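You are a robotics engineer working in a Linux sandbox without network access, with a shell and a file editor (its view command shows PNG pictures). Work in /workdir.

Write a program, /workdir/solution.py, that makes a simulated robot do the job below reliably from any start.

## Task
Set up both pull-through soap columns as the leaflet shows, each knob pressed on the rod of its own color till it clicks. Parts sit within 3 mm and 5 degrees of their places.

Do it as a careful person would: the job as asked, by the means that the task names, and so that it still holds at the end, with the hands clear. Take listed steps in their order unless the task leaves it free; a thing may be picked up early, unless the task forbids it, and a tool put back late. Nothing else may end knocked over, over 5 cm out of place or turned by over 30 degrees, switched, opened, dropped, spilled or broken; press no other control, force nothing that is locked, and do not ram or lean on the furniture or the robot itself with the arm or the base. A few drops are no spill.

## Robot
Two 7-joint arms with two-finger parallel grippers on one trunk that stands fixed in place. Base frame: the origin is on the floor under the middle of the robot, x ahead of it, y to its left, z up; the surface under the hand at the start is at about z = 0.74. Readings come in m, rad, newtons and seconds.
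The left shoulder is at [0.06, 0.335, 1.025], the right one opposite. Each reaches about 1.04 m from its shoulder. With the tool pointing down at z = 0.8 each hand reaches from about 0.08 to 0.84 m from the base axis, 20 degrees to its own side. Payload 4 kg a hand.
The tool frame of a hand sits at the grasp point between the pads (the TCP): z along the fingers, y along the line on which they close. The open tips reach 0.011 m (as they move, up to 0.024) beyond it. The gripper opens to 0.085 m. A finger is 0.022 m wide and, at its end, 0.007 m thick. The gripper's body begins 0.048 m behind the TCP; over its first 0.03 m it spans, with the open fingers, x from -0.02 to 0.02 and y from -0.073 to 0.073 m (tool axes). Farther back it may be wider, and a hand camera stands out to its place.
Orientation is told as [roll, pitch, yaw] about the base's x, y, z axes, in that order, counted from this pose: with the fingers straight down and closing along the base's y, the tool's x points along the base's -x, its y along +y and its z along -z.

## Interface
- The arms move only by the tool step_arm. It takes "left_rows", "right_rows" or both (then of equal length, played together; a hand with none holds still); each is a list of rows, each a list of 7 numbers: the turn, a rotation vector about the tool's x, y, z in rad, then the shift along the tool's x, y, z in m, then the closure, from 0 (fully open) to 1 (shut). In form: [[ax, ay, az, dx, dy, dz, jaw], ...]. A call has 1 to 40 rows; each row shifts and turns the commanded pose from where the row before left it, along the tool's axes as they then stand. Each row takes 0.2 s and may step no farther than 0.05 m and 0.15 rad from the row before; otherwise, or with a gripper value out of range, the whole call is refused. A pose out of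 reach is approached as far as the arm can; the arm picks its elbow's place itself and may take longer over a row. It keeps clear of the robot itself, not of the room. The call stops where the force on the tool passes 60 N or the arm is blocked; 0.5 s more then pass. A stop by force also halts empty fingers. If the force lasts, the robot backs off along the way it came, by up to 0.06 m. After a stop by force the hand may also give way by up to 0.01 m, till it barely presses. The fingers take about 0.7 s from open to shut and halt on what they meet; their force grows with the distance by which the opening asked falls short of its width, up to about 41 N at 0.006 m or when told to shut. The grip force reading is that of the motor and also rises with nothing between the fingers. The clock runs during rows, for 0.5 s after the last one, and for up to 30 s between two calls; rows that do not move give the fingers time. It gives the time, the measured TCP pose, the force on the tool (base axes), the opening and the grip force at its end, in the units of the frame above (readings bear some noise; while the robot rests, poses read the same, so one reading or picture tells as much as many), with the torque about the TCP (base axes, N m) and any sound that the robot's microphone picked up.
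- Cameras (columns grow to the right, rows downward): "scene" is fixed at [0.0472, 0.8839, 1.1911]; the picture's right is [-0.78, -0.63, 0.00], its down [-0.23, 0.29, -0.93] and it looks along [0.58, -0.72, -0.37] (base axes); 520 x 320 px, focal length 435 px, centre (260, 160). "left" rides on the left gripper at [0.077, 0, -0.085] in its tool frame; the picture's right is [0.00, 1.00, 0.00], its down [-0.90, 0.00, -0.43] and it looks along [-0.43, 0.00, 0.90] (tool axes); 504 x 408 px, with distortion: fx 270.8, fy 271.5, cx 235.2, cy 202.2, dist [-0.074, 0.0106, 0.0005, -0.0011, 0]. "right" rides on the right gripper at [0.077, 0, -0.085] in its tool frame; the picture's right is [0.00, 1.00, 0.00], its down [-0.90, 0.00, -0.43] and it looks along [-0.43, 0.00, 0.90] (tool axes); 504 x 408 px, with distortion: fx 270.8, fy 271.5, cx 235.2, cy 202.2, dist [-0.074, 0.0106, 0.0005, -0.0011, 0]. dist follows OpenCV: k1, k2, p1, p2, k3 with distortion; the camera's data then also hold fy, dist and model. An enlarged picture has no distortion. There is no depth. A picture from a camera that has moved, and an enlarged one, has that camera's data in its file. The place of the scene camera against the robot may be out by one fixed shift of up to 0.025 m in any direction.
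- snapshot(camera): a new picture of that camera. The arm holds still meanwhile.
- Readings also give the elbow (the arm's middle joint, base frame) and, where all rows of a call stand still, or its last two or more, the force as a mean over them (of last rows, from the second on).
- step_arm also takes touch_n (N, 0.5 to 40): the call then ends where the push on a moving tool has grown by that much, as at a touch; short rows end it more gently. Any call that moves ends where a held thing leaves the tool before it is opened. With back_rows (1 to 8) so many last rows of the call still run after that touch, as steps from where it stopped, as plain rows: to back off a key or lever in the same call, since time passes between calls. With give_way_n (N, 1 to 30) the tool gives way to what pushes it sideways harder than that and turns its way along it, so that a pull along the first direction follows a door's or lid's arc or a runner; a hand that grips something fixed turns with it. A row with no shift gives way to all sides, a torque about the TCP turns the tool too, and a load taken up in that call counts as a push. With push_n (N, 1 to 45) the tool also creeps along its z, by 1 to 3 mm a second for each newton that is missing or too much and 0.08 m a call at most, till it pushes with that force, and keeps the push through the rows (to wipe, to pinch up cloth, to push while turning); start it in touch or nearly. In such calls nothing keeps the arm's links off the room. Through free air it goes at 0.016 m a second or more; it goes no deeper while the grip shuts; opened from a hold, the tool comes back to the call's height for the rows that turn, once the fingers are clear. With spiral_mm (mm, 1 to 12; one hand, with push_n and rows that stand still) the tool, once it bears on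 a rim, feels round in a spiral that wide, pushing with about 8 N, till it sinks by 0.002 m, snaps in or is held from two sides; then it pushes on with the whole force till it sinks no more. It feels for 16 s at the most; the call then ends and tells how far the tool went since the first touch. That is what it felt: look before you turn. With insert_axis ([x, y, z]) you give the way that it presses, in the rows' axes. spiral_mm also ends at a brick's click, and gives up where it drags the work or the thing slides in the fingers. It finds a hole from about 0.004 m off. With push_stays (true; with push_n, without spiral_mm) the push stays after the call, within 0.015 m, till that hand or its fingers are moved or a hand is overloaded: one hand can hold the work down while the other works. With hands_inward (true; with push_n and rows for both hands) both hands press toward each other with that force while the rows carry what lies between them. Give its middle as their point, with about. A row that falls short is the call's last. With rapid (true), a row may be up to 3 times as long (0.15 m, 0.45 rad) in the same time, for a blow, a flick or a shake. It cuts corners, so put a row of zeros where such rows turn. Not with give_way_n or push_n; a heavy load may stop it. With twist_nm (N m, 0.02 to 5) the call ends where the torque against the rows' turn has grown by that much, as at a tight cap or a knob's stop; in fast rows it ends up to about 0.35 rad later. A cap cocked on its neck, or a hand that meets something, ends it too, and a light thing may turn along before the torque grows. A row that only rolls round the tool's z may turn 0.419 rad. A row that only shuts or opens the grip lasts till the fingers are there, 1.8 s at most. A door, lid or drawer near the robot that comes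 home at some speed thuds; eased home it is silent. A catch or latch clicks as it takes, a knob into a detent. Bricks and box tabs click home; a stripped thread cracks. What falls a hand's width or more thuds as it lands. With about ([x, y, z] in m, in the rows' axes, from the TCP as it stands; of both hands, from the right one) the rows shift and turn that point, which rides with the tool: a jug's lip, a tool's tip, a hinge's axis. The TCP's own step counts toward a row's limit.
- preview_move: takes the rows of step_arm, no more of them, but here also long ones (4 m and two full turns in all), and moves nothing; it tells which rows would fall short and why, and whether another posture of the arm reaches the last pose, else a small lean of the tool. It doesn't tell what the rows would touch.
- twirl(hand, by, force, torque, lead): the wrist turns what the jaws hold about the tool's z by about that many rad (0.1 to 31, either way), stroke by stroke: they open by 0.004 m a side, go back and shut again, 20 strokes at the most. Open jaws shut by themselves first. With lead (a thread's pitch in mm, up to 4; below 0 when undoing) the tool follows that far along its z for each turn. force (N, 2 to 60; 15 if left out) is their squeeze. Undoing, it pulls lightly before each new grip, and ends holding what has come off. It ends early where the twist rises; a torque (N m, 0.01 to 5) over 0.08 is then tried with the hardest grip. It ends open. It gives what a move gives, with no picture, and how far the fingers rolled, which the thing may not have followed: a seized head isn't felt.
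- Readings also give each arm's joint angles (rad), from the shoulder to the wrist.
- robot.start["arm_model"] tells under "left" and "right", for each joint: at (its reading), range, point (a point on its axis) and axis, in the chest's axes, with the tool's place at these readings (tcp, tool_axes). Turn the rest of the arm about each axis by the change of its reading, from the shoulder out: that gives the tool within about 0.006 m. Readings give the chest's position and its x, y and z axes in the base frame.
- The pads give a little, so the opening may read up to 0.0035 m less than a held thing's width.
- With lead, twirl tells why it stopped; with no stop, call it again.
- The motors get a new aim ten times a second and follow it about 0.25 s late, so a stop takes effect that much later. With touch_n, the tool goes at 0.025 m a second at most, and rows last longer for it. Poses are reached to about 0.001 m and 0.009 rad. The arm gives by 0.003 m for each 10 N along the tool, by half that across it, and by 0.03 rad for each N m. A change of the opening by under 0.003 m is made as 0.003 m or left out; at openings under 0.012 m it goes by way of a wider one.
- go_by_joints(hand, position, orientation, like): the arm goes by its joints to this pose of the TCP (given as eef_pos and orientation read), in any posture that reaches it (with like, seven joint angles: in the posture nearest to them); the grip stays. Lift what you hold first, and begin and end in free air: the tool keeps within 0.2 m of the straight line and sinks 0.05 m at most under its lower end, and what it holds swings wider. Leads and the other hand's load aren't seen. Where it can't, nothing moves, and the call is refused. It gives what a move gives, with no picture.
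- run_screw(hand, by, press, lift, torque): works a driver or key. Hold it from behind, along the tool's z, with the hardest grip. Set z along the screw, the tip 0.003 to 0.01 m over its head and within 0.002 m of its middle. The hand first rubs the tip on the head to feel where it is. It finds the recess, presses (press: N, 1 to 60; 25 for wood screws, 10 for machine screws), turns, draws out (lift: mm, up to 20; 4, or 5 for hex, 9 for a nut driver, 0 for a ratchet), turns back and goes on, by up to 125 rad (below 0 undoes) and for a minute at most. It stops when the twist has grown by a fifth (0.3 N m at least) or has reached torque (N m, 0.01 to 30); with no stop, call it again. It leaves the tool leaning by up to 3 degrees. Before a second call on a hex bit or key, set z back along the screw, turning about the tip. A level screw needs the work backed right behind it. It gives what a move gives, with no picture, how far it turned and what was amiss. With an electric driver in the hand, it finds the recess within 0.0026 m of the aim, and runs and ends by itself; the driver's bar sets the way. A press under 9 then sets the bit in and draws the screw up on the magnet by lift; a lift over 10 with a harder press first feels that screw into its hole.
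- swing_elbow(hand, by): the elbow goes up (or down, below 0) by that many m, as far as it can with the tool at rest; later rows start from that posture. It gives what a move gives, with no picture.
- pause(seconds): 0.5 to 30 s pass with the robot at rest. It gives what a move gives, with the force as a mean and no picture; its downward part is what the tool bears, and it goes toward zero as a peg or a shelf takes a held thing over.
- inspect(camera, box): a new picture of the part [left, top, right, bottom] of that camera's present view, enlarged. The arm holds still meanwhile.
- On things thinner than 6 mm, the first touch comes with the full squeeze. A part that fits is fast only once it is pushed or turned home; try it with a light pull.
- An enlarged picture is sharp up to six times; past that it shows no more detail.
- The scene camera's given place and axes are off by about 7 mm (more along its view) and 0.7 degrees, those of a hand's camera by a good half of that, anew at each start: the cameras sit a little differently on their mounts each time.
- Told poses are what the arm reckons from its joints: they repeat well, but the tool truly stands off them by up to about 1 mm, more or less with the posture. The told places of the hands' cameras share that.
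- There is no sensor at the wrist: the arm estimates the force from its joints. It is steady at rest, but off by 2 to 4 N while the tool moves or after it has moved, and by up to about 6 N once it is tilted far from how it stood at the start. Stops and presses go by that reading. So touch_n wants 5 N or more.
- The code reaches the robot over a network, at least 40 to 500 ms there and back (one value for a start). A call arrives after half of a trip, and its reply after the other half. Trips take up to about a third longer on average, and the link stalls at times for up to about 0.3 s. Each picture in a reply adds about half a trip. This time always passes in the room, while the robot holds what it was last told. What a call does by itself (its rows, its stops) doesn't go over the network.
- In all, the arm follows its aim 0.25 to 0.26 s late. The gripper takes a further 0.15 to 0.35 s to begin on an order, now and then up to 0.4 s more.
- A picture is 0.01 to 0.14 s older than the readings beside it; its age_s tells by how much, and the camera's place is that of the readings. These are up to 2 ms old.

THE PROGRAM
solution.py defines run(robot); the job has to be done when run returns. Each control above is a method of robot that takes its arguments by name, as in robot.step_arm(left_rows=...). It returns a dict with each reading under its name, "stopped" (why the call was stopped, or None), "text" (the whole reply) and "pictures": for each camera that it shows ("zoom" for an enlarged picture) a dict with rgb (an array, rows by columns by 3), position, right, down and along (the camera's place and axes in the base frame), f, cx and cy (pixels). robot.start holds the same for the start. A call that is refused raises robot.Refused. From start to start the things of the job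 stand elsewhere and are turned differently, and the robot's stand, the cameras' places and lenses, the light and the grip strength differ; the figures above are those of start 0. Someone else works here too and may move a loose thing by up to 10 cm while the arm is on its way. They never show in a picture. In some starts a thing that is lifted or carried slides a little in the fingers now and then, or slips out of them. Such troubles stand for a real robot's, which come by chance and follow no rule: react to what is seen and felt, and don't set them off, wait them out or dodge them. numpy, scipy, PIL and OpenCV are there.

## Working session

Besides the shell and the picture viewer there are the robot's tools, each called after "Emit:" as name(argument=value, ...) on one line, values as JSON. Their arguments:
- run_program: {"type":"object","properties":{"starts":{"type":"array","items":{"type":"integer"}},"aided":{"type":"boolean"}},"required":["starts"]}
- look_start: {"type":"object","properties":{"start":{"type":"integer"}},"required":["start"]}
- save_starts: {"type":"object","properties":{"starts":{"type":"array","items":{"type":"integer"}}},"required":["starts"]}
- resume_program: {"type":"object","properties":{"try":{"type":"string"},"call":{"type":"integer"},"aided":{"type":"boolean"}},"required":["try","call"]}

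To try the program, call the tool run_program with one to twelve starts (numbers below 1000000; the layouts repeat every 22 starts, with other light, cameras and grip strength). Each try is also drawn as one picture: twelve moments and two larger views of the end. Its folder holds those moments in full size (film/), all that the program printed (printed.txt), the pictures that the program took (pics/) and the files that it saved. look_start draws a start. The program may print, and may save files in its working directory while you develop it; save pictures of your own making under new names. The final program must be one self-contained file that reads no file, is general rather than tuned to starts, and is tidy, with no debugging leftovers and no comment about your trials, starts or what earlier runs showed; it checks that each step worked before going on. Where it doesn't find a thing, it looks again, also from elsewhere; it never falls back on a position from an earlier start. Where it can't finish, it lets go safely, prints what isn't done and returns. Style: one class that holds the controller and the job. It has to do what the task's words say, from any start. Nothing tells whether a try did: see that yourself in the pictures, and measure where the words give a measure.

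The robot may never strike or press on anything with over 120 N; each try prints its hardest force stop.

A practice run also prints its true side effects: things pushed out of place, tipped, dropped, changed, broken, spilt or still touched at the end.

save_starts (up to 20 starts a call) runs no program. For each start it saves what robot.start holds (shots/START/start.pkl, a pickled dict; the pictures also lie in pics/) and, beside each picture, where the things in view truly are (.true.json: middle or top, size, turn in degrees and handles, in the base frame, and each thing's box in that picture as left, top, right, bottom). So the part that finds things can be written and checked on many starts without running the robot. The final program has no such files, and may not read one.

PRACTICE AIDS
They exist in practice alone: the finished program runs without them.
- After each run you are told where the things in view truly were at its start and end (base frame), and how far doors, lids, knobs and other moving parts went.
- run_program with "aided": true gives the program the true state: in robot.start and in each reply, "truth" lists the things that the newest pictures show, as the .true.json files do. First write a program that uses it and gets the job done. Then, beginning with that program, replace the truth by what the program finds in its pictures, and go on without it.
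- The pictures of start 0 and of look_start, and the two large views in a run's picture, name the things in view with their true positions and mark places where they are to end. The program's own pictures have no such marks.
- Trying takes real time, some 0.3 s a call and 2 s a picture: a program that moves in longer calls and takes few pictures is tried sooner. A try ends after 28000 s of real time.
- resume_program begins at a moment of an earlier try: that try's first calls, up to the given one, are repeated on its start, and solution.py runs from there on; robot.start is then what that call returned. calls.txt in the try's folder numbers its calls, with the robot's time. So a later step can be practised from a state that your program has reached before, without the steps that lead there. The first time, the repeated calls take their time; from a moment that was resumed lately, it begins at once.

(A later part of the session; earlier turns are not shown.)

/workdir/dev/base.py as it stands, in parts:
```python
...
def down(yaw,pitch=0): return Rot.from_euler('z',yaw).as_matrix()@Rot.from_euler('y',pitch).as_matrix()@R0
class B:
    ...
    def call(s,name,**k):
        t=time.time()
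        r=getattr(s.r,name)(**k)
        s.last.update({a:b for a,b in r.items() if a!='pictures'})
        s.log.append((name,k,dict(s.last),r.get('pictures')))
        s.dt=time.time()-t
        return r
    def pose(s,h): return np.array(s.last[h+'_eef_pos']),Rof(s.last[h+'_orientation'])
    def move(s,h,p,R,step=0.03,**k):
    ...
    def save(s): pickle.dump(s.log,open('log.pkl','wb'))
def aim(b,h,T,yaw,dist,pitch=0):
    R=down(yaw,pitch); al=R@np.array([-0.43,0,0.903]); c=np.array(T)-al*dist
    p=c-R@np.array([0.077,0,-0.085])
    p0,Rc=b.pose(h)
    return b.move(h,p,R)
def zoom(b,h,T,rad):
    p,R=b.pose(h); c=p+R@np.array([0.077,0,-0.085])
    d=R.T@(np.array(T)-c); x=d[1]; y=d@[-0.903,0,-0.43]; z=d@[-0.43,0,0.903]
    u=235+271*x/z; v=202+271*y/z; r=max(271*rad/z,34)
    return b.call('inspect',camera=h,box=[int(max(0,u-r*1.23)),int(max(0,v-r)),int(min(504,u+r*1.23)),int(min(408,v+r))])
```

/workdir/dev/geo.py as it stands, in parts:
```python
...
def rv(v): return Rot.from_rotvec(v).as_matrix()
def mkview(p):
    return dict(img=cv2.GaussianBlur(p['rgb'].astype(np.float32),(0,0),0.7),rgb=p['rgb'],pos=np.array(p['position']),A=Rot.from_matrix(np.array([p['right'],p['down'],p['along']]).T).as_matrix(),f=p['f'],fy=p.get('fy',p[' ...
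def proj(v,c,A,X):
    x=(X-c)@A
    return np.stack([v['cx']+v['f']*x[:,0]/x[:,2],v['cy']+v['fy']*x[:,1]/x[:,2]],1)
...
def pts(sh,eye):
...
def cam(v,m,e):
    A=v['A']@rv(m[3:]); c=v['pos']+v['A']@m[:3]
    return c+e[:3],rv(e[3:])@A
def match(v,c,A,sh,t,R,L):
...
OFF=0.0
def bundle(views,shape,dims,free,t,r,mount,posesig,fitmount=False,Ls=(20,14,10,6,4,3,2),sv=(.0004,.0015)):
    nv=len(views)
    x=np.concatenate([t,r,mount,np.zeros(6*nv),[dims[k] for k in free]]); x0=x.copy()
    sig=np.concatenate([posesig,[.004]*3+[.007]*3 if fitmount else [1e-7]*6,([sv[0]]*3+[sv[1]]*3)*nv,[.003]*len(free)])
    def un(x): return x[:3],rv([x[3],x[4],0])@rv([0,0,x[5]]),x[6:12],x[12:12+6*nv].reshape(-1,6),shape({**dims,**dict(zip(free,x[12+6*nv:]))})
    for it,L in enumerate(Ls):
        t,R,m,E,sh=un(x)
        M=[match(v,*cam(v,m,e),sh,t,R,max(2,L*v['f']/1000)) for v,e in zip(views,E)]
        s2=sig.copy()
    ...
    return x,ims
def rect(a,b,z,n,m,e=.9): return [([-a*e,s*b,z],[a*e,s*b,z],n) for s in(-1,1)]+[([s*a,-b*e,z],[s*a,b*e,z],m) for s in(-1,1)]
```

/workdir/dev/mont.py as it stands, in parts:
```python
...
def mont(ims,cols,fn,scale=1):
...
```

View /workdir/dev/m.png

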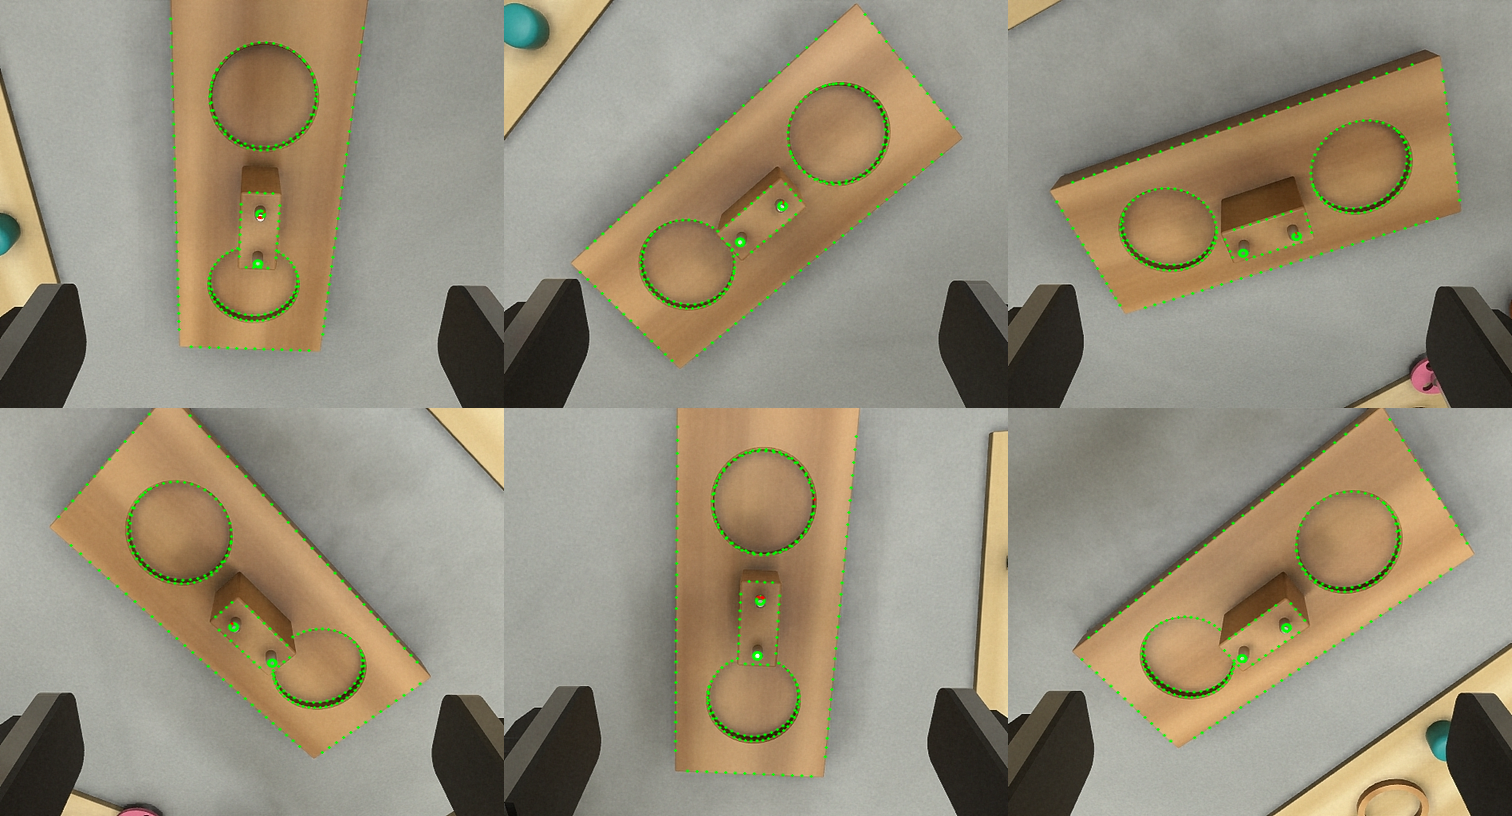

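```bash
cd /workdir; cat > dev/g1.py <<'E'
import sys; sys.path.insert(0,'/workdir/dev')
from geo import *; import geo; from mont import mont
L=pickle.load(open('runs/005_start3/log.pkl','rb'))
P=[l[3]['zoom'] for l in L if l[0]=='inspect']
V=[mkview(p) for p in P]
def stand(d):
    return dict(solids=[(1,('b',d['a'],d['b'],0,d['h'])),(1,('b',d['ba'],d['bb'],0,d['bh']))]+[(-1,('c',s*d['px'],0,d['pr']+.0003,d['pz'],.05)) for s in(-1,1)],
      circles=[(s*d['px'],0,r,z,n) for s in(-1,1) for r,z,n in[(d['pr'],d['pz'],40),(d['pr2'],d['h'],48)]]+[(s*d['nx'],0,d['nr'],d['nz'],16) for s in(-1,1)],
      lines=rect(d['a'],d['b'],d['h'],30,14)+rect(d['a'],d['b'],0,30,14)+rect(d['ba'],d['bb'],d['bh'],8,4,.8),barrels=[(s*d['nx'],0,d['nr2'],.067,.071,4) for s in(-1,1)])
d=dict(a=.12,b=.052,h=.022,ba=.024,bb=.0105,bh=.065,px=.064,pr=.0308,pr2=.0318,pz=.015,nx=.014,nr=.0018,nr2=.003,nz=.075)
for geo.OFF in(0,.5):
  x,ims=bundle(V[:16],stand,d,['h','px','pr','pr2','pz','bh','ba','bb','nx','nr','nr2','nz'],[.5928,-.0389,.74],[0,0,np.radians(-2.37)],np.array([-2.2,4.94,6.,10.92,1.41,-3.41])/1000,[.001,.001,1e-3,1e-5,1e-5,.01],True,Ls=(5,4,3,2,2))
mont([ims[i] for i in(1,3,5,7,13,15)],3,'dev/m.png')
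E
time python3 dev/g1.py
```

```text
t [ 0.593  -0.0392  0.7418] r [ 0.   -0.   -2.31] mount [-2.3   3.11  5.02  5.69  1.44 -4.83] sd [0.24 0.25 0.61 0.59 0.86 2.15]
view err [0.45 0.28 0.77 3.49 2.1  2.03] med res [0.15, 0.15, 0.21, 0.18, 0.19, 0.24, 0.18, 0.15, 0.24, 0.21, 0.16, 0.16, 0.22, 0.17, 0.26, 0.23]
{'h': (22.66, 0.24), 'px': (64.39, 0.02), 'pr': (30.21, 0.03), 'pr2': (31.84, 0.01), 'pz': (16.3, 0.25), 'bh': (63.94, 0.26), 'ba': (24.09, 0.02), 'bb': (10.6, 0.02), 'nx': (14.1, 0.01), 'nr': (1.8, 0.01), 'nr2': (3.05, 0.01), 'nz': (73.96, 0.26)}
t [ 0.593  -0.0393  0.7406] r [ 0.   -0.   -2.34] mount [-2.28  3.17  5.02  6.17  0.83 -4.19] sd [0.24 0.25 0.62 0.61 0.85 2.15]
view err [0.4  0.83 0.7  3.54 1.88 2.  ] med res [0.18, 0.16, 0.21, 0.19, 0.62, 0.19, 0.14, 0.15, 0.23, 0.21, 0.13, 0.15, 0.21, 0.18, 0.26, 0.16]
{'h': (23.86, 0.29), 'px': (64.4, 0.02), 'pr': (30.25, 0.03), 'pr2': (31.85, 0.01), 'pz': (17.35, 0.3), 'bh': (64.71, 0.31), 'ba': (24.21, 0.02), 'bb': (10.75, 0.02), 'nx': (14.1, 0.01), 'nr': (1.8, 0.01), 'nr2': (3.06, 0.01), 'nz': (75.23, 0.31)}
real	4m50.456s
user	4m47.017s
sys	0m0.837s
```

View /workdir/dev/m.png

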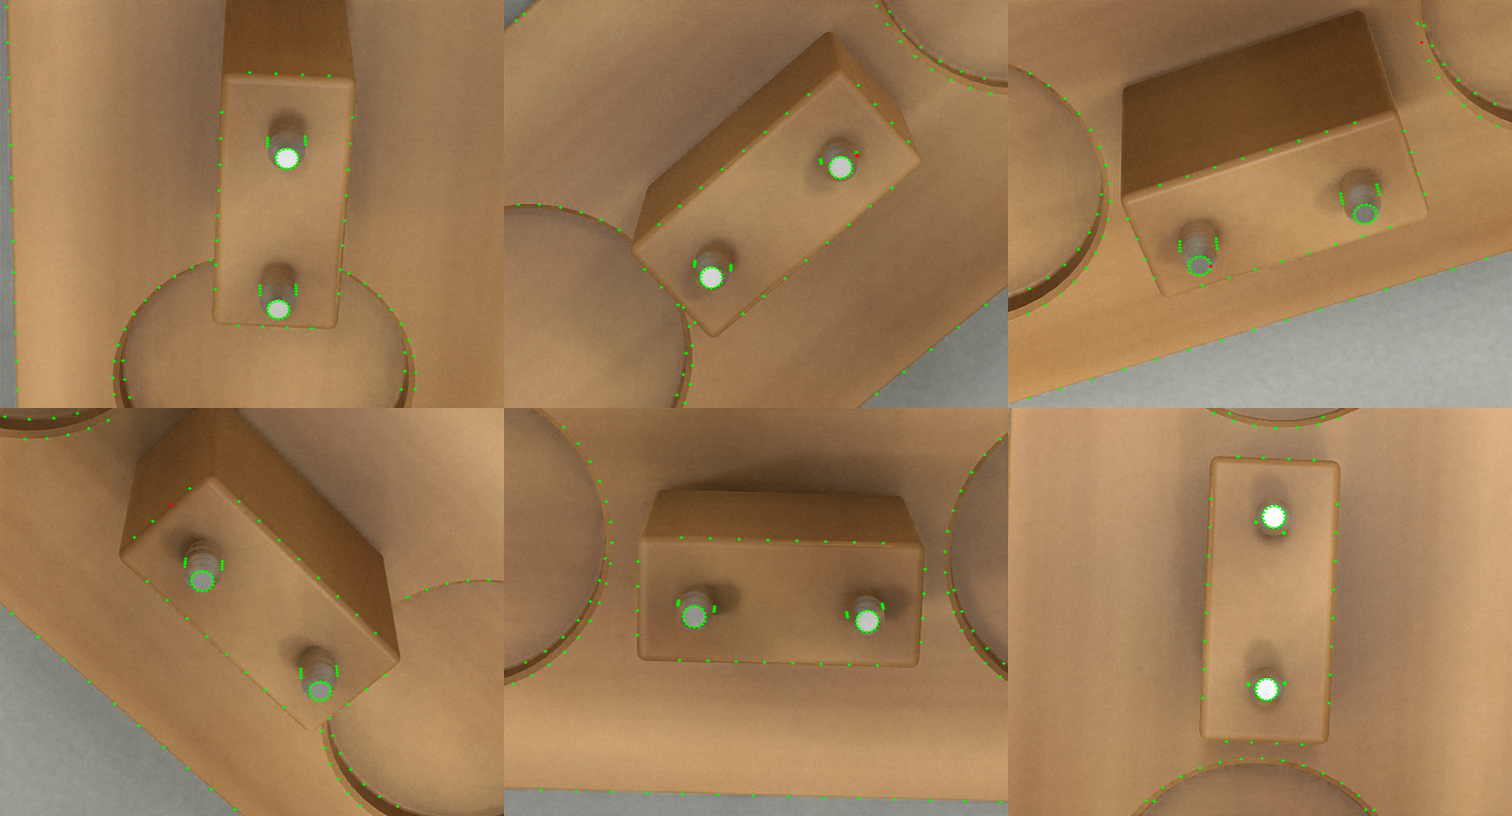

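```bash
cd /workdir; python3 - <<'E'
s=open('dev/geo.py').read()
i=s.index('def bundle'); j=s.index('def rect')
new='''def bundle(views,shape,dims,free,t,r,mount,posesig,fitmount=False,Ls=(20,14,10,6,4,3,2),sv=(.0004,.0015),lock=2,quiet=False):
    nv=len(views); nd=len(free)
    x=np.concatenate([t,r,mount,np.zeros(6*nv),[dims[k] for k in free]]).astype(float); x0=x.copy()
    sig=np.concatenate([posesig,[.004]*3+[.007]*3 if fitmount else [1e-7]*6,([sv[0]]*3+[sv[1]]*3)*nv,[.003]*nd])
    def un(x): return x[:3],rv([x[3],x[4],0])@rv([0,0,x[5]]),x[6:12],x[12:12+6*nv].reshape(-1,6),shape({**dims,**dict(zip(free,x[12+6*nv:]))})
    for it,L in enumerate(Ls):
      for rep in range(3):
        t,R,m,E,sh=un(x)
        M=[match(v,*cam(v,m,e),sh,t,R,max(2,L*v['f']/1000)) for v,e in zip(views,E)]
        s2=sig.copy()
        if it<lock: s2[12+6*nv:]=1e-7
        for gn in range(3):
            t,R,m,E,sh=un(x); H=np.diag(1/s2**2); b=-(x-x0)/s2**2; rr=[]
            shs=[un(x+1e-5*np.eye(len(x))[12+6*nv+k])[4] for k in range(nd)]
            for i,(v,e,k) in enumerate(zip(views,E,M)):
                o=k['ok']; P=pts(sh,k['eye'])[0][o]; c,A=cam(v,m,e); X=P@R.T+t; n=k['n'][o]
                res=((proj(v,c,A,X)-k['q'][o])*n).sum(1); xc=(X-c)@A; rr.append(res)
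                g=np.stack([n[:,0],n[:,1],-(n*xc[:,:2]).sum(1)/xc[:,2]],1)*(v['f']/xc[:,2:])@A.T
                J=np.zeros((len(P),len(x))); J[:,:3]=g; J[:,3:6]=np.cross(X-t,g); J[:,5]=np.cross(X-t,g)@R[:,2]
                J[:,6:9]=-g@A; J[:,9:12]=-np.cross(X-c,g)@A; J[:,12+6*i:15+6*i]=-g; J[:,15+6*i:18+6*i]=-np.cross(X-c,g)
                for q in range(nd): J[:,12+6*nv+q]=(((pts(shs[q],k['eye'])[0][o]-P)@R.T)*g).sum(1)/1e-5
                cc=max(.4,L/5); w=1/(1+(res/cc)**2)/.25
                H+=J.T@(J*w[:,None]); b-=J.T@(w*res)
            x=x+s2*np.linalg.solve(H*s2*s2[:,None],b*s2)
    sd=np.sqrt(np.diag(np.linalg.inv(H*s2*s2[:,None])))*s2
    t,R,m,E,sh=un(x)
    if not quiet:
      print('t',t.round(4),'r',np.degrees(x[3:6]).round(2),'mount',(m*1000).round(2),'sd',(sd[6:12]*1000).round(2))
      print('view err',(np.abs(E).max(0)*1000).round(2),'med res',[round(float(np.median(abs(r))),2) for r in rr])
      print({k:(round(float(a*1000),2),round(float(b*1000),2)) for k,a,b in zip(free,x[12+6*nv:],sd[12+6*nv:])})
    ims=[]
    for v,e,k in zip(views,E,M):
        im=v['rgb'].copy(); P,_,_=pts(sh,k['eye']); u=proj(v,*cam(v,m,e),P@R.T+t)
        for p,o,w in zip(u,k['ok'],k['vis']):
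            if w: cv2.circle(im,(int((p[0]-OFF)*16),int((p[1]-OFF)*16)),14,(0,255,0) if o else (255,0,0),-1,cv2.LINE_AA,4)
        ims.append(im)
    return x,ims
'''
open('dev/geo.py','w').write(s[:i]+new+s[j:])
E
cat > dev/g1.py <<'E'
import sys; sys.path.insert(0,'/workdir/dev')
from geo import *; import geo; from mont import mont
L=pickle.load(open('runs/005_start3/log.pkl','rb'))
P=[l[3]['zoom'] for l in L if l[0]=='inspect']
V=[mkview(p) for p in P]
def stand(d):
    return dict(solids=[(1,('b',d['a'],d['b'],0,d['h'])),(1,('b',d['ba'],d['bb'],0,d['bh']))]+[(-1,('c',s*d['px'],0,d['pr']+.0003,d['pz'],.05)) for s in(-1,1)],
      circles=[(s*d['px'],0,r,z,n) for s in(-1,1) for r,z,n in[(d['pr'],d['pz'],40),(d['pr2'],d['h'],48)]]+[(s*d['nx'],0,d['nr'],d['nz'],16) for s in(-1,1)],
      lines=rect(d['a'],d['b'],d['h'],30,14)+rect(d['ba'],d['bb'],d['bh'],8,4,.8),barrels=[(s*d['nx'],0,d['nr2'],.067,.071,4) for s in(-1,1)])
d=dict(a=.12,b=.052,h=.024,ba=.024,bb=.0105,bh=.065,px=.064,pr=.030,pr2=.0317,pz=.0175,nx=.014,nr=.0018,nr2=.003,nz=.075)
for geo.OFF in(0,.5):
  x,ims=bundle(V[:16],stand,d,['h','a','b','pr','pr2','pz','bh','ba','bb','nx','nr','nr2'],[.5928,-.0389,.74],[0,0,np.radians(-2.37)],np.array([-2.2,3.1,5.,6,1.,-4])/1000,[.001,.001,1e-3,1e-5,1e-5,.01],True,Ls=(5,4,3,2))
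  print((x[12:12+96].reshape(-1,6)*1000).round(1)[:6])
m=x[6:12]; out=[]
def yoke(d):
    return dict(solids=[(1,('b',.04,d['b'],0,d['h']))]+[(1,('c',s*.064,0,d['ro'],0,d['h'])) for s in(-1,1)]+[(-1,('c',s*.064,0,d['ri'],-1,1)) for s in(-1,1)]+[(-1,('c',s*d['hx'],0,d['hr'],-1,1)) for s in(-1,1)],
      circles=[(s*.064,0,r,z,n) for s in(-1,1) for r,z,n in[(d['ro'],d['h'],48),(d['ro'],0,48),(d['ri2'],d['h'],48),(d['ri'],0,48)]]+[(s*d['hx'],0,d['hr2'],d['h'],16) for s in(-1,1)]+[(s*d['hx'],0,d['hr'],0,16) for s in(-1,1)],
      lines=[([-.03,s*d['b'],z],[.03,s*d['b'],z],16) for s in(-1,1) for z in(0,d['h'])])
d=dict(b=.011,h=.009,ro=.034,ri=.027,ri2=.0275,hx=.014,hr=.004,hr2=.0045)
x,ims=bundle(V[16:20],yoke,d,list(d),[.688,.313,.746],[0,0,np.radians(96)],m,[.002,.002,1e-3,1e-2,1e-2,.02],Ls=(14,10,6,4,3,2)); out+=ims[:3]
def tube(d):
    return dict(solids=[],circles=[(0,0,d['ro'],d['h'],64),(0,0,d['ri'],d['h'],64),(0,0,d['ri'],0,64)],barrels=[(0,0,d['ro'],.005,.085,30)])
d=dict(ro=.026,ri=.0235,h=.09)
x,ims=bundle(V[20:24],tube,d,list(d),[.482,.371,.746],[0,0,0],m,[.002,.002,1e-3,1e-2,1e-2,1e-5],Ls=(10,6,4,3,2)); out+=ims[:3]
def rod(d):
    return dict(solids=[(1,('c',0,0,d['r'],0,d['t'])),(1,('c',0,0,d['rr'],0,.124))],circles=[(0,0,d['r'],d['t'],64),(0,0,d['r'],0,64),(0,0,d['rt'],d['h'],24)],barrels=[(0,0,d['rr'],.015,.12,30)])
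d=dict(r=.022,t=.003,rr=.0035,rt=.0025,h=.126)
x,ims=bundle(V[24:36],rod,d,list(d),[.515,.18,.746],[0,0,0],m,[.002,.002,1e-3,1e-2,1e-2,1e-5],Ls=(10,6,4,3,2)); out+=[ims[1],ims[3]]
def guide(d):
    return dict(solids=[(1,('c',0,0,d['r'],d['f'],.015))],circles=[(0,0,d['r'],.015,64),(0,0,d['r'],d['f'],64),(0,0,d['ri'],.015,48),(0,0,d['rh'],.015,32),(0,0,d['rb'],.015,24)])
d=dict(r=.028,f=.007,ri=.018,rh=.0095,rb=.0046)
x,ims=bundle(V[36:40],guide,d,list(d),[.394,.355,.746],[0,0,0],m,[.002,.002,1e-3,1e-2,1e-2,1e-5],Ls=(10,6,4,3,2)); out+=[ims[3]]
mont(out,3,'dev/m.png')
def cup(d):
    return dict(solids=[(1,('c',0,0,d['r'],0,.02)),(-1,('c',0,0,d['rf'],d['f'],.03))],circles=[(0,0,d['r'],.02,64),(0,0,d['r'],d['b'],64),(0,0,d['ri'],.02,64),(0,0,d['rf'],d['f'],64)])
d=dict(r=.0295,f=.003,ri=.0272,rf=.0265,b=0)
best=None
for a in range(0,360,45):
    a=np.radians(a); r=np.radians(11)*np.array([np.cos(a),np.sin(a),0]); t=np.array([.418,.141,.755])-rv(r)[:,2]*.01
    x,ims=bundle(V[40:44],cup,d,list(d),t,r,m,[.002,.002,1e-3,.1,.1,1e-5],Ls=(20,14,10,6,4,3,2),lock=4)
E
time python3 dev/g1.py
```

```text
t [ 0.593  -0.0392  0.7409] r [ 0.   -0.   -2.31] mount [-2.26  3.33  6.5   6.06  1.4  -4.91] sd [0.24 0.24 0.61 0.59 0.84 2.11]
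view err [0.4  0.38 0.78 3.83 2.03 2.19] med res [0.14, 0.25, 0.14, 0.24, 0.17, 0.25, 0.17, 0.16, 0.15, 0.2, 0.16, 0.12, 0.18, 0.14, 0.2, 0.21]
{'h': (24.0, 0.08), 'a': (119.43, 0.04), 'b': (51.58, 0.02), 'pr': (29.72, 0.02), 'pr2': (31.64, 0.01), 'pz': (18.48, 0.11), 'bh': (65.63, 0.04), 'ba': (23.79, 0.02), 'bb': (10.28, 0.01), 'nx': (14.02, 0.01), 'nr': (1.79, 0.01), 'nr2': (3.03, 0.01)}
[[-0.3 -0.   0.6 -1.9  0.6  0.4]
 [-0.2 -0.3 -0.6 -0.9  0.2 -2.2]
 [-0.2  0.   0.2 -2.7  0.4  1.7]
 [-0.1  0.1  0.3 -3.8 -0.1  0.4]
 [ 0.1  0.3  0.1 -2.  -1.   0.5]
 [ 0.1  0.   0.3 -2.5 -0.5 -0.5]]
t [ 0.593  -0.0392  0.7409] r [ 0.   -0.   -2.32] mount [-2.28  3.28  6.48  6.56  0.77 -4.69] sd [0.24 0.24 0.61 0.59 0.84 2.11]
view err [0.35 0.37 0.78 3.53 1.9  2.11] med res [0.13, 0.26, 0.14, 0.23, 0.18, 0.24, 0.16, 0.14, 0.15, 0.19, 0.16, 0.13, 0.17, 0.14, 0.2, 0.21]
{'h': (24.02, 0.08), 'a': (119.43, 0.04), 'b': (51.58, 0.02), 'pr': (29.72, 0.02), 'pr2': (31.64, 0.01), 'pz': (18.51, 0.11), 'bh': (65.62, 0.04), 'ba': (23.79, 0.02), 'bb': (10.29, 0.01), 'nx': (14.02, 0.01), 'nr': (1.79, 0.01), 'nr2': (3.03, 0.01)}
[[-0.3 -0.1  0.5 -2.1  0.8  0.1]
 [-0.1 -0.3 -0.5 -0.6 -0.  -2.1]
 [-0.2 -0.   0.2 -3.   0.4  1.6]
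 [-0.   0.1  0.3 -3.5 -0.1  0.5]
 [ 0.1  0.3  0.1 -2.4 -1.   0.4]
 [ 0.1  0.1  0.3 -2.2 -0.4 -0.4]]
t [0.6873 0.3139 0.7476] r [ 1.900e-01 -2.000e-02  9.559e+01] mount [-2.28  3.28  6.48  6.56  0.77 -4.69] sd [0. 0. 0. 0. 0. 0.]
view err [0.32 0.27 0.56 1.01 0.93 1.57] med res [0.08, 0.12, 0.13, 0.06]
{'b': (12.05, 0.02), 'h': (8.24, 0.07), 'ro': (34.02, 0.02), 'ri': (26.9, 0.03), 'ri2': (27.98, 0.02), 'hx': (13.99, 0.03), 'hr': (3.62, 0.04), 'hr2': (4.67, 0.02)}
t [0.481  0.3723 0.747 ] r [ 0.28 -0.01 -0.  ] mount [-2.28  3.28  6.48  6.56  0.77 -4.69] sd [0. 0. 0. 0. 0. 0.]
view err [0.28 0.84 0.86 2.03 2.24 0.67] med res [0.5, 0.54, 0.42, 0.2]
{'ro': (25.75, 0.05), 'ri': (23.44, 0.04), 'h': (90.12, 0.21)}
t [0.5143 0.1818 0.7485] r [0.17 0.07 0.  ] mount [-2.28  3.28  6.48  6.56  0.77 -4.69] sd [0. 0. 0. 0. 0. 0.]
view err [0.75 0.42 0.71 1.89 4.62 0.4 ] med res [0.1, 0.12, 0.16, 0.14, 0.17, 0.14, 0.06, 0.09, 0.14, 0.07, 0.08, 0.09]
{'r': (22.14, 0.03), 't': (0.0, 0.04), 'rr': (4.0, 0.01), 'rt': (2.7, 0.01), 'h': (124.99, 0.25)}
t [0.3928 0.3556 0.7465] r [0.15 0.11 0.  ] mount [-2.28  3.28  6.48  6.56  0.77 -4.69] sd [0. 0. 0. 0. 0. 0.]
view err [0.39 0.13 0.51 1.04 1.46 1.06] med res [0.08, 0.07, 0.09, 0.08]
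{'r': (28.03, 0.05), 'f': (5.92, 0.04), 'ri': (17.96, 0.03), 'rh': (9.51, 0.02), 'rb': (4.61, 0.01)}
t [0.417  0.1437 0.7462] r [11.01  3.15 -0.  ] mount [-2.28  3.28  6.48  6.56  0.77 -4.69] sd [0. 0. 0. 0. 0. 0.]
view err [0.2  0.29 0.25 0.88 1.26 0.24] med res [0.1, 0.09, 0.09, 0.11]
{'r': (29.73, 0.05), 'f': (3.94, 0.06), 'ri': (27.68, 0.05), 'rf': (26.49, 0.05), 'b': (1.11, 0.06)}
t [0.417  0.1437 0.7462] r [11.    3.15 -0.  ] mount [-2.28  3.28  6.48  6.56  0.77 -4.69] sd [0. 0. 0. 0. 0. 0.]
view err [0.21 0.29 0.26 0.82 1.18 0.26] med res [0.11, 0.09, 0.09, 0.11]
{'r': (29.73, 0.05), 'f': (3.94, 0.06), 'ri': (27.68, 0.05), 'rf': (26.49, 0.05), 'b': (1.11, 0.06)}
t [0.4169 0.1437 0.7462] r [11.    3.15 -0.  ] mount [-2.28  3.28  6.48  6.56  0.77 -4.69] sd [0. 0. 0. 0. 0. 0.]
view err [0.21 0.27 0.25 0.85 1.16 0.28] med res [0.1, 0.09, 0.09, 0.11]
{'r': (29.73, 0.05), 'f': (3.94, 0.06), 'ri': (27.68, 0.05), 'rf': (26.49, 0.05), 'b': (1.11, 0.06)}
t [0.417  0.1437 0.7462] r [11.    3.15  0.  ] mount [-2.28  3.28  6.48  6.56  0.77 -4.69] sd [0. 0. 0. 0. 0. 0.]
view err [0.2  0.25 0.24 0.91 1.17 0.3 ] med res [0.1, 0.09, 0.09, 0.11]
{'r': (29.73, 0.05), 'f': (3.94, 0.06), 'ri': (27.67, 0.05), 'rf': (26.49, 0.05), 'b': (1.12, 0.06)}
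t [0.417  0.1436 0.7462] r [11.    3.15 -0.  ] mount [-2.28  3.28  6.48  6.56  0.77 -4.69] sd [0. 0. 0. 0. 0. 0.]
view err [0.19 0.25 0.24 0.96 1.23 0.31] med res [0.11, 0.1, 0.09, 0.11]
{'r': (29.73, 0.05), 'f': (3.95, 0.06), 'ri': (27.67, 0.05), 'rf': (26.49, 0.05), 'b': (1.11, 0.06)}
t [0.417  0.1437 0.7462] r [11.    3.14 -0.  ] mount [-2.28  3.28  6.48  6.56  0.77 -4.69] sd [0. 0. 0. 0. 0. 0.]
view err [0.21 0.26 0.24 0.91 1.29 0.31] med res [0.1, 0.09, 0.09, 0.11]
{'r': (29.73, 0.05), 'f': (3.94, 0.06), 'ri': (27.67, 0.05), 'rf': (26.49, 0.05), 'b': (1.12, 0.06)}
t [0.417  0.1437 0.7462] r [11.    3.14 -0.  ] mount [-2.28  3.28  6.48  6.56  0.77 -4.69] sd [0. 0. 0. 0. 0. 0.]
view err [0.21 0.27 0.25 0.88 1.33 0.28] med res [0.1, 0.1, 0.09, 0.11]
{'r': (29.73, 0.05), 'f': (3.95, 0.06), 'ri': (27.68, 0.05), 'rf': (26.49, 0.05), 'b': (1.12, 0.06)}
t [0.417  0.1437 0.7462] r [11.01  3.14 -0.  ] mount [-2.28  3.28  6.48  6.56  0.77 -4.69] sd [0. 0. 0. 0. 0. 0.]
view err [0.2  0.28 0.25 0.84 1.32 0.27] med res [0.11, 0.09, 0.09, 0.11]
{'r': (29.73, 0.05), 'f': (3.94, 0.06), 'ri': (27.68, 0.05), 'rf': (26.5, 0.05), 'b': (1.11, 0.06)}
real	0m16.802s
user	0m24.023s
sys	0m0.341s
```

View /workdir/dev/m.png

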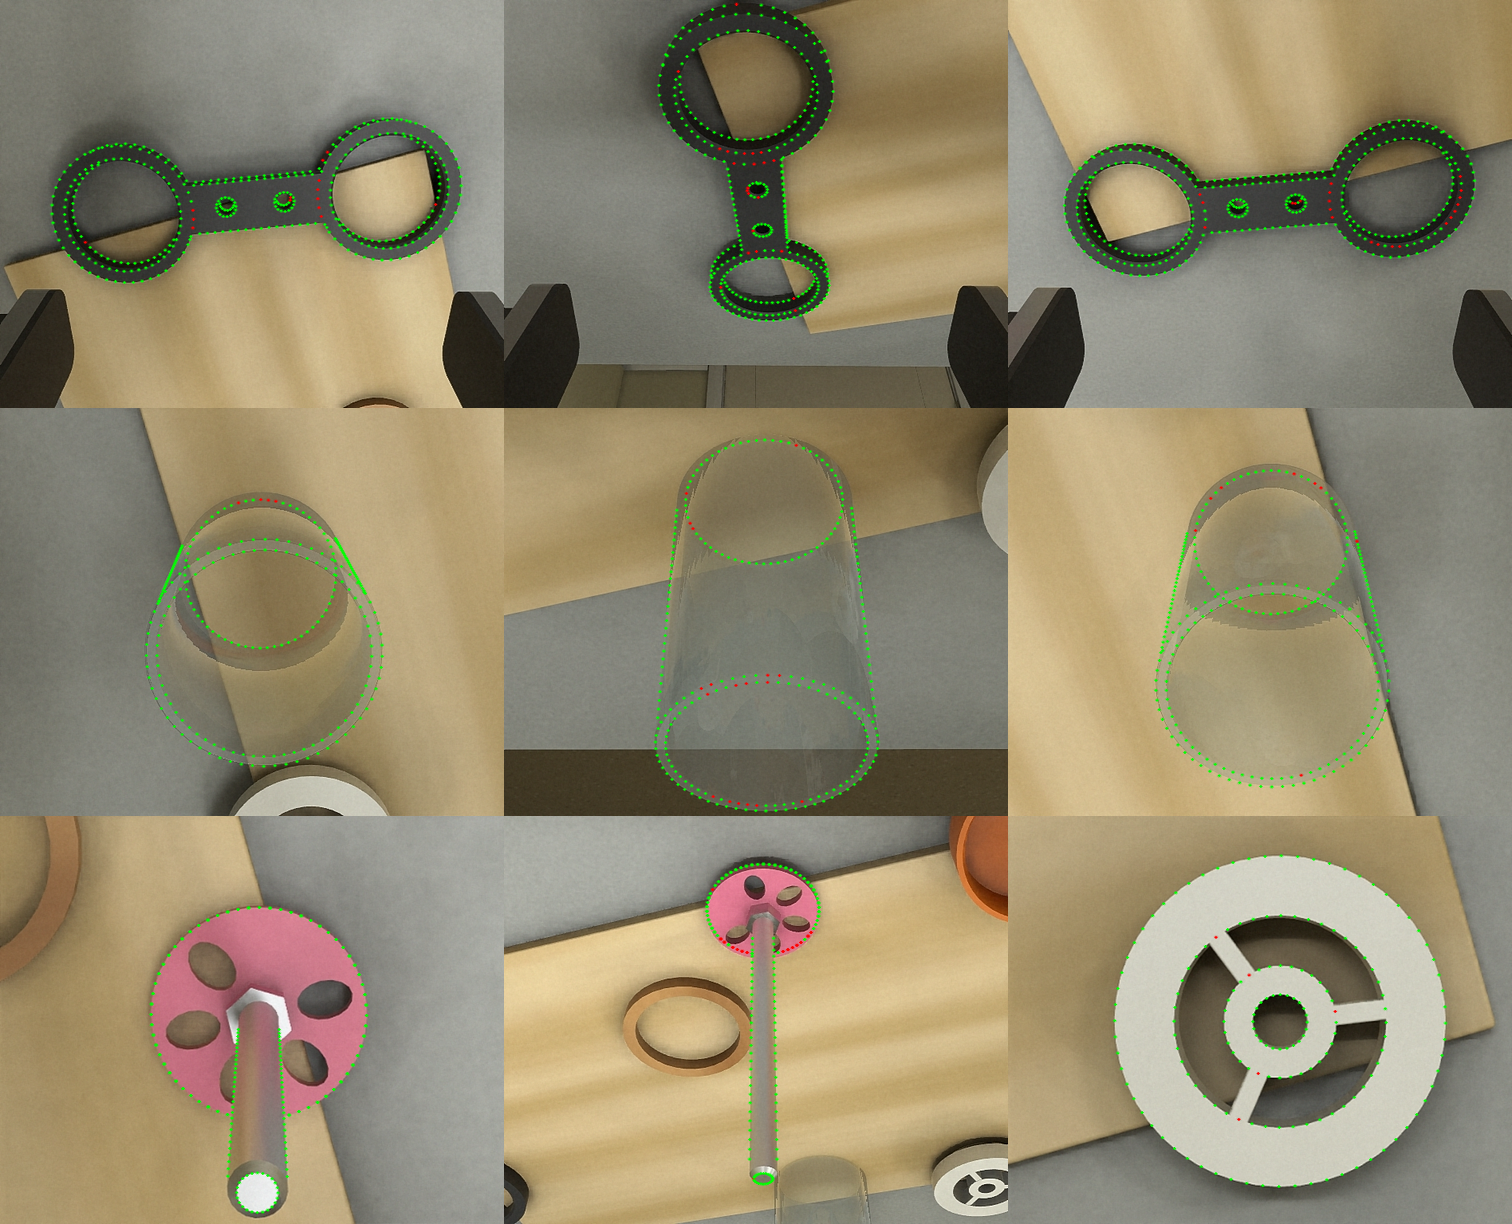

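```bash
cd /workdir; python3 - <<'E'
import json
for s in (15,16):
    for t in json.load(open(f'/workdir/shots/{s}/pics/000_right.true.json'))['things']: print(s,t)
E
cat dev/base.py > solution.py; cat >> solution.py <<'E'
def run(robot):
    b=B(robot)
    tr=robot.start['truth']; tr=tr['things'] if isinstance(tr,dict) else tr
    K={t['name']:t['centre'] for t in tr}
    b.move('left',[0.35,0.5,1.05],down(1.0))
    r=b.call('inspect',camera='right',box=[0,0,504,408]); print(r['text'],{k:v for k,v in r['pictures']['zoom'].items() if k!='rgb'})
    for yaw,pt in [(0,0),(1.57,-0.2),(3.14,0.1),(4.7,-0.2)]:
        aim(b,'right',K['pink knob'],yaw,0.29,pt); zoom(b,'right',K['pink knob'],0.02)
        zoom(b,'right',K['teal knob'],0.02)
    aim(b,'right',[0.5,-0.1,0.74],3.14,0.33,0)
    for j in (0,0.3,0.7,0.9,1):
        b.jaw['right']=j; r=b.call('step_arm',right_rows=[[0,0,0,0,0,0,j]]); print(j,r['right_width'],r['right_grasp_force'],r['clock'])
        b.call('inspect',camera='right',box=[60,130,410,408])
    b.jaw['right']=0
    for d in [0,0,0.0003,0.0003,0.0003,-0.0003,-0.0003,-0.0003,0.001,-0.001,0.02,0,0,-0.02,0]:
        p0,R0_=b.pose('right')
        r=b.call('step_arm',right_rows=[[0,0,0,d,0,0,0]]); p1,R1=b.pose('right')
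        print(d,(R0_.T@(p1-p0)*1000).round(1),r['right_orientation'],r['clock'])
    print(r['text'])
    r=b.call('preview_move',right_rows=[[0,0,0,0.5,0,0,0],[0,0,4,0,0,0,0]]); print(r)
    r=b.call('preview_move',right_rows=[[0,0,0,0.05,0,0,0],[0,0,1,0,0,0,0]]); print(r)
    r=b.call('preview_move',right_rows=[[0,0,0,0.05,0,0,0],[0,0,3.1,0,0,0,0],[0,0,1,0,0,0,0]]); print(r)
    b.save()
E
```

```text
15 {'name': 'column stand', 'centre': [0.584, 0.021, 0.777], 'size': [0.24, 0.104, 0.075], 'yaw': -164.0, 'tilt': 0, 'foot_top_z': [0.74, 0.815], 'box': [393, 83, 491, 269]}
15 {'name': 'double ring yoke', 'centre': [0.716, 0.34, 0.75], 'size': [0.196, 0.068, 0.009], 'yaw': 6.0, 'tilt': 3, 'foot_top_z': [0.74, 0.76]}
15 {'name': 'end cup', 'centre': [0.415, 0.292, 0.756], 'size': [0.059, 0.059, 0.02], 'yaw': 3.0, 'tilt': 0, 'foot_top_z': [0.746, 0.766]}
15 {'name': 'column tube', 'centre': [0.554, 0.422, 0.79], 'size': [0.052, 0.052, 0.09], 'yaw': 97.0, 'tilt': 13, 'foot_top_z': [0.739, 0.84]}
15 {'name': 'pink disc rod', 'centre': [0.62, 0.195, 0.809], 'size': [0.044, 0.044, 0.126], 'yaw': 71.0, 'tilt': 0, 'foot_top_z': [0.746, 0.872]}
15 {'name': 'spoked rod guide', 'centre': [0.399, 0.392, 0.753], 'size': [0.056, 0.056, 0.015], 'yaw': 40.0, 'tilt': 15, 'foot_top_z': [0.736, 0.769]}
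15 {'name': 'end cup', 'centre': [0.447, -0.155, 0.756], 'size': [0.059, 0.059, 0.02], 'yaw': -129.0, 'tilt': 0, 'foot_top_z': [0.746, 0.766], 'box': [298, 44, 358, 104]}
15 {'name': 'column tube', 'centre': [0.669, -0.189, 0.791], 'size': [0.052, 0.052, 0.09], 'yaw': -124.0, 'tilt': 0, 'foot_top_z': [0.746, 0.836], 'box': [265, 224, 317, 298]}
15 {'name': 'teal disc rod', 'centre': [0.576, -0.252, 0.809], 'size': [0.044, 0.044, 0.126], 'yaw': -88.0, 'tilt': 0, 'foot_top_z': [0.746, 0.872], 'box': [223, 165, 256, 232]}
15 {'name': 'spoked rod guide', 'centre': [0.413, -0.258, 0.753], 'size': [0.056, 0.056, 0.015], 'yaw': 41.0, 'tilt': 0, 'foot_top_z': [0.746, 0.761], 'box': [208, 8, 262, 68]}
15 {'name': 'pink knob', 'centre': [0.687, -0.386, 0.752], 'size': [0.025, 0.025, 0.022], 'yaw': -22.0, 'tilt': 98, 'foot_top_z': [0.733, 0.771], 'box': [141, 243, 160, 263]}
15 {'name': 'teal knob', 'centre': [0.632, -0.284, 0.757], 'size': [0.025, 0.025, 0.022], 'yaw': -180.0, 'tilt': 0, 'foot_top_z': [0.746, 0.768], 'box': [207, 210, 226, 231]}
15 {'name': 'right column parts board', 'centre': [0.568, -0.229, 0.746], 'size': [0.22, 0.31, 0.012], 'yaw': -101.0, 'tilt': 0, 'foot_top_z': [0.74, 0.752], 'box': [165, 23, 381, 277]}
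15 {'name': 'left column parts board', 'centre': [0.552, 0.301, 0.746], 'size': [0.22, 0.31, 0.012], 'yaw': -88.0, 'tilt': 0, 'foot_top_z': [0.74, 0.752], 'box': [506, 235, 515, 257]}
16 {'name': 'column stand', 'centre': [0.648, -0.025, 0.777], 'size': [0.24, 0.104, 0.075], 'yaw': 154.0, 'tilt': 0, 'foot_top_z': [0.74, 0.815], 'box': [311, 161, 464, 301]}
16 {'name': 'double ring yoke', 'centre': [0.726, 0.207, 0.75], 'size': [0.196, 0.068, 0.009], 'yaw': -78.0, 'tilt': 4, 'foot_top_z': [0.74, 0.761], 'box': [436, 263, 515, 300]}
16 {'name': 'end cup', 'centre': [0.439, 0.263, 0.756], 'size': [0.059, 0.059, 0.02], 'yaw': 73.0, 'tilt': 0, 'foot_top_z': [0.746, 0.766]}
16 {'name': 'column tube', 'centre': [0.589, 0.427, 0.791], 'size': [0.052, 0.052, 0.09], 'yaw': 70.0, 'tilt': 0, 'foot_top_z': [0.746, 0.836]}
16 {'name': 'pink disc rod', 'centre': [0.682, 0.396, 0.809], 'size': [0.044, 0.044, 0.126], 'yaw': 35.0, 'tilt': 0, 'foot_top_z': [0.746, 0.872]}
16 {'name': 'spoked rod guide', 'centre': [0.434, 0.42, 0.753], 'size': [0.056, 0.056, 0.015], 'yaw': 169.0, 'tilt': 0, 'foot_top_z': [0.746, 0.761]}
16 {'name': 'end cup', 'centre': [0.504, -0.241, 0.756], 'size': [0.059, 0.059, 0.02], 'yaw': 88.0, 'tilt': 0, 'foot_top_z': [0.746, 0.766], 'box': [224, 130, 271, 179]}
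16 {'name': 'column tube', 'centre': [0.68, -0.362, 0.791], 'size': [0.052, 0.052, 0.09], 'yaw': -67.0, 'tilt': 0, 'foot_top_z': [0.746, 0.836], 'box': [135, 247, 186, 317]}
16 {'name': 'teal disc rod', 'centre': [0.64, -0.263, 0.809], 'size': [0.044, 0.044, 0.126], 'yaw': -131.0, 'tilt': 0, 'foot_top_z': [0.746, 0.872], 'box': [216, 227, 245, 303]}
16 {'name': 'spoked rod guide', 'centre': [0.462, -0.374, 0.753], 'size': [0.056, 0.056, 0.015], 'yaw': 41.0, 'tilt': 0, 'foot_top_z': [0.746, 0.761], 'box': [115, 98, 163, 146]}
16 {'name': 'pink knob', 'centre': [0.539, -0.144, 0.752], 'size': [0.025, 0.025, 0.022], 'yaw': 156.0, 'tilt': 98, 'foot_top_z': [0.736, 0.768], 'box': [305, 168, 327, 189]}
16 {'name': 'teal knob', 'centre': [0.566, -0.286, 0.757], 'size': [0.025, 0.025, 0.022], 'yaw': 162.0, 'tilt': 0, 'foot_top_z': [0.746, 0.768], 'box': [203, 188, 223, 209]}
16 {'name': 'right column parts board', 'centre': [0.595, -0.282, 0.746], 'size': [0.22, 0.31, 0.012], 'yaw': -97.0, 'tilt': 0, 'foot_top_z': [0.74, 0.752], 'box': [139, 93, 314, 297]}
16 {'name': 'left column parts board', 'centre': [0.576, 0.324, 0.746], 'size': [0.22, 0.31, 0.012], 'yaw': -92.0, 'tilt': 0, 'foot_top_z': [0.74, 0.752], 'box': [491, 226, 516, 270]}
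```

Emit:
run_program(starts=[15], aided=true)

```text
start 15: the program ran to its end; ended at 38 s after 43 calls; force stops 0; side effects: none; picture: runs/006_start15/film.png
truly, at the start (base frame, m): column stand middle [0.584, 0.021, 0.777], turned -164.0 degrees; double ring yoke middle [0.716, 0.34, 0.75], turned 6.0 degrees; end cup middle [0.415, 0.292, 0.756], turned 3.0 degrees; column tube middle [0.554, 0.422, 0.79], turned 97.0 degrees; pink disc rod middle [0.62, 0.195, 0.809], turned 71.0 degrees; spoked rod guide middle [0.399, 0.392, 0.753], turned 40.0 degrees; end cup middle [0.447, -0.155, 0.756], turned -129.0 degrees; column tube middle [0.669, -0.189, 0.791], turned -124.0 degrees; teal disc rod middle [0.576, -0.252, 0.809], turned -88.0 degrees; spoked rod guide middle [0.413, -0.258, 0.753], turned 41.0 degrees; pink knob middle [0.687, -0.386, 0.752], turned -22.0 degrees; teal knob middle [0.632, -0.284, 0.757], turned -180.0 degrees; right column parts board middle [0.568, -0.229, 0.746], turned -101.0 degrees; left column parts board middle [0.552, 0.301, 0.746], turned -88.0 degrees
truly, at the end (base frame, m): column stand middle [0.584, 0.021, 0.777], turned -164.0 degrees; double ring yoke middle [0.716, 0.34, 0.75], turned 6.0 degrees; end cup middle [0.415, 0.292, 0.756], turned 3.0 degrees; column tube middle [0.554, 0.422, 0.79], turned 97.0 degrees; pink disc rod middle [0.62, 0.195, 0.809], turned 71.0 degrees; spoked rod guide middle [0.399, 0.392, 0.753], turned 40.0 degrees; end cup middle [0.447, -0.155, 0.756], turned -129.0 degrees; column tube middle [0.669, -0.189, 0.791], turned -124.0 degrees; teal disc rod middle [0.576, -0.252, 0.809], turned -88.0 degrees; spoked rod guide middle [0.413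, -0.258, 0.753], turned 41.0 degrees; pink knob middle [0.687, -0.386, 0.752], turned -22.0 degrees; teal knob middle [0.632, -0.284, 0.757], turned -180.0 degrees; right column parts board middle [0.568, -0.229, 0.746], turned -101.0 degrees; column mould leaflet middle [0.958, -0.005, 0.873], turned -106.0 degrees; left column parts board middle [0.552, 0.301, 0.746], turned -88.0 degrees
1 is at the shoulder); short by 0.001 m and 0.785 rad; another posture of the arm reaches the last pose)', 'right hand would fall short': 'row 3 (row 3: joint 6, 7 at its end (1 is at the shoulder); short by 0.001 m and 0.785 rad; another posture of the arm reaches the last pose)', 'truth': [{'name': 'column stand', 'centre': [0.584, 0.021, 0.777], 'size': [0.24, 0.104, 0.075], 'yaw': -164.0, 'tilt': 0, 'foot_top_z': [0.74, 0.815]}, {'name': 'double ring yoke', 'centre': [0.716, 0.34, 0.75], 'size': [0.196, 0.068, 0.009], 'yaw': 6.0, 'tilt': 3, 'foot_top_z': [0.74, 0.76]}, {'name': 'end cup', 'centre': [0.415, 0.292, 0.756], 'size': [0.059, 0.059, 0.02], 'yaw': 3.0, 'tilt': 0, 'foot_top_z': [0.746, 0.766]}, {'name': 'column tube', 'centre': [0.554, 0.422, 0.79], 'size': [0.052, 0.052, 0.09], 'yaw': 97.0, 'tilt': 13, 'foot_top_z': [0.739, 0.84]}, {'name': 'pink disc rod', 'centre': [0.62, 0.195, 0.809], 'size': [0.044, 0.044, 0.126], 'yaw': 71.0, 'tilt': 0, 'foot_top_z': [0.746, 0.872]}, {'name': 'spoked rod guide', 'centre': [0.399, 0.392, 0.753], 'size': [0.056, 0.056, 0.015], 'yaw': 40.0, 'tilt': 15, 'foot_top_z': [0.736, 0.769]}, {'name': 'end cup', 'centre': [0.447, -0.155, 0.756], 'size': [0.059, 0.059, 0.02], 'yaw': -129.0, 'tilt': 0, 'foot_top_z': [0.746, 0.766]}, {'name': 'column tube', 'centre': [0.669, -0.189, 0.791], 'size': [0.052, 0.052, 0.09], 'yaw': -124.0, 'tilt': 0,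 'foot_top_z': [0.746, 0.836]}, {'name': 'teal disc rod', 'centre': [0.576, -0.252, 0.809], 'size': [0.044, 0.044, 0.126], 'yaw': -88.0, 'tilt': 0, 'foot_top_z': [0.746, 0.872]}, {'name': 'spoked rod guide', 'centre': [0.413, -0.258, 0.753], 'size': [0.056, 0.056, 0.015], 'yaw': 41.0, 'tilt': 0, 'foot_top_z': [0.746, 0.761]}, {'name': 'pink knob', 'centre': [0.687, -0.386, 0.752], 'size': [0.025, 0.025, 0.022], 'yaw': -22.0, 'tilt': 98, 'foot_top_z': [0.733, 0.771]}, {'name': 'teal knob', 'centre': [0.632, -0.284, 0.757], 'size': [0.025, 0.025, 0.022], 'yaw': -180.0, 'tilt': 0, 'foot_top_z': [0.746, 0.768]}, {'name': 'right column parts board', 'centre': [0.568, -0.229, 0.746], 'size': [0.22, 0.31, 0.012], 'yaw': -101.0, 'tilt': 0, 'foot_top_z': [0.74, 0.752]}, {'name': 'column mould leaflet', 'centre': [0.958, -0.005, 0.873], 'size': [0.42, 0.193, 0.265], 'yaw': -106.0, 'tilt': 0, 'foot_top_z': [0.74, 1.005]}, {'name': 'left column parts board', 'centre': [0.552, 0.301, 0.746], 'size': [0.22, 0.31, 0.012], 'yaw': -88.0, 'tilt': 0, 'foot_top_z': [0.74, 0.752]}], 'pictures': {}}
```

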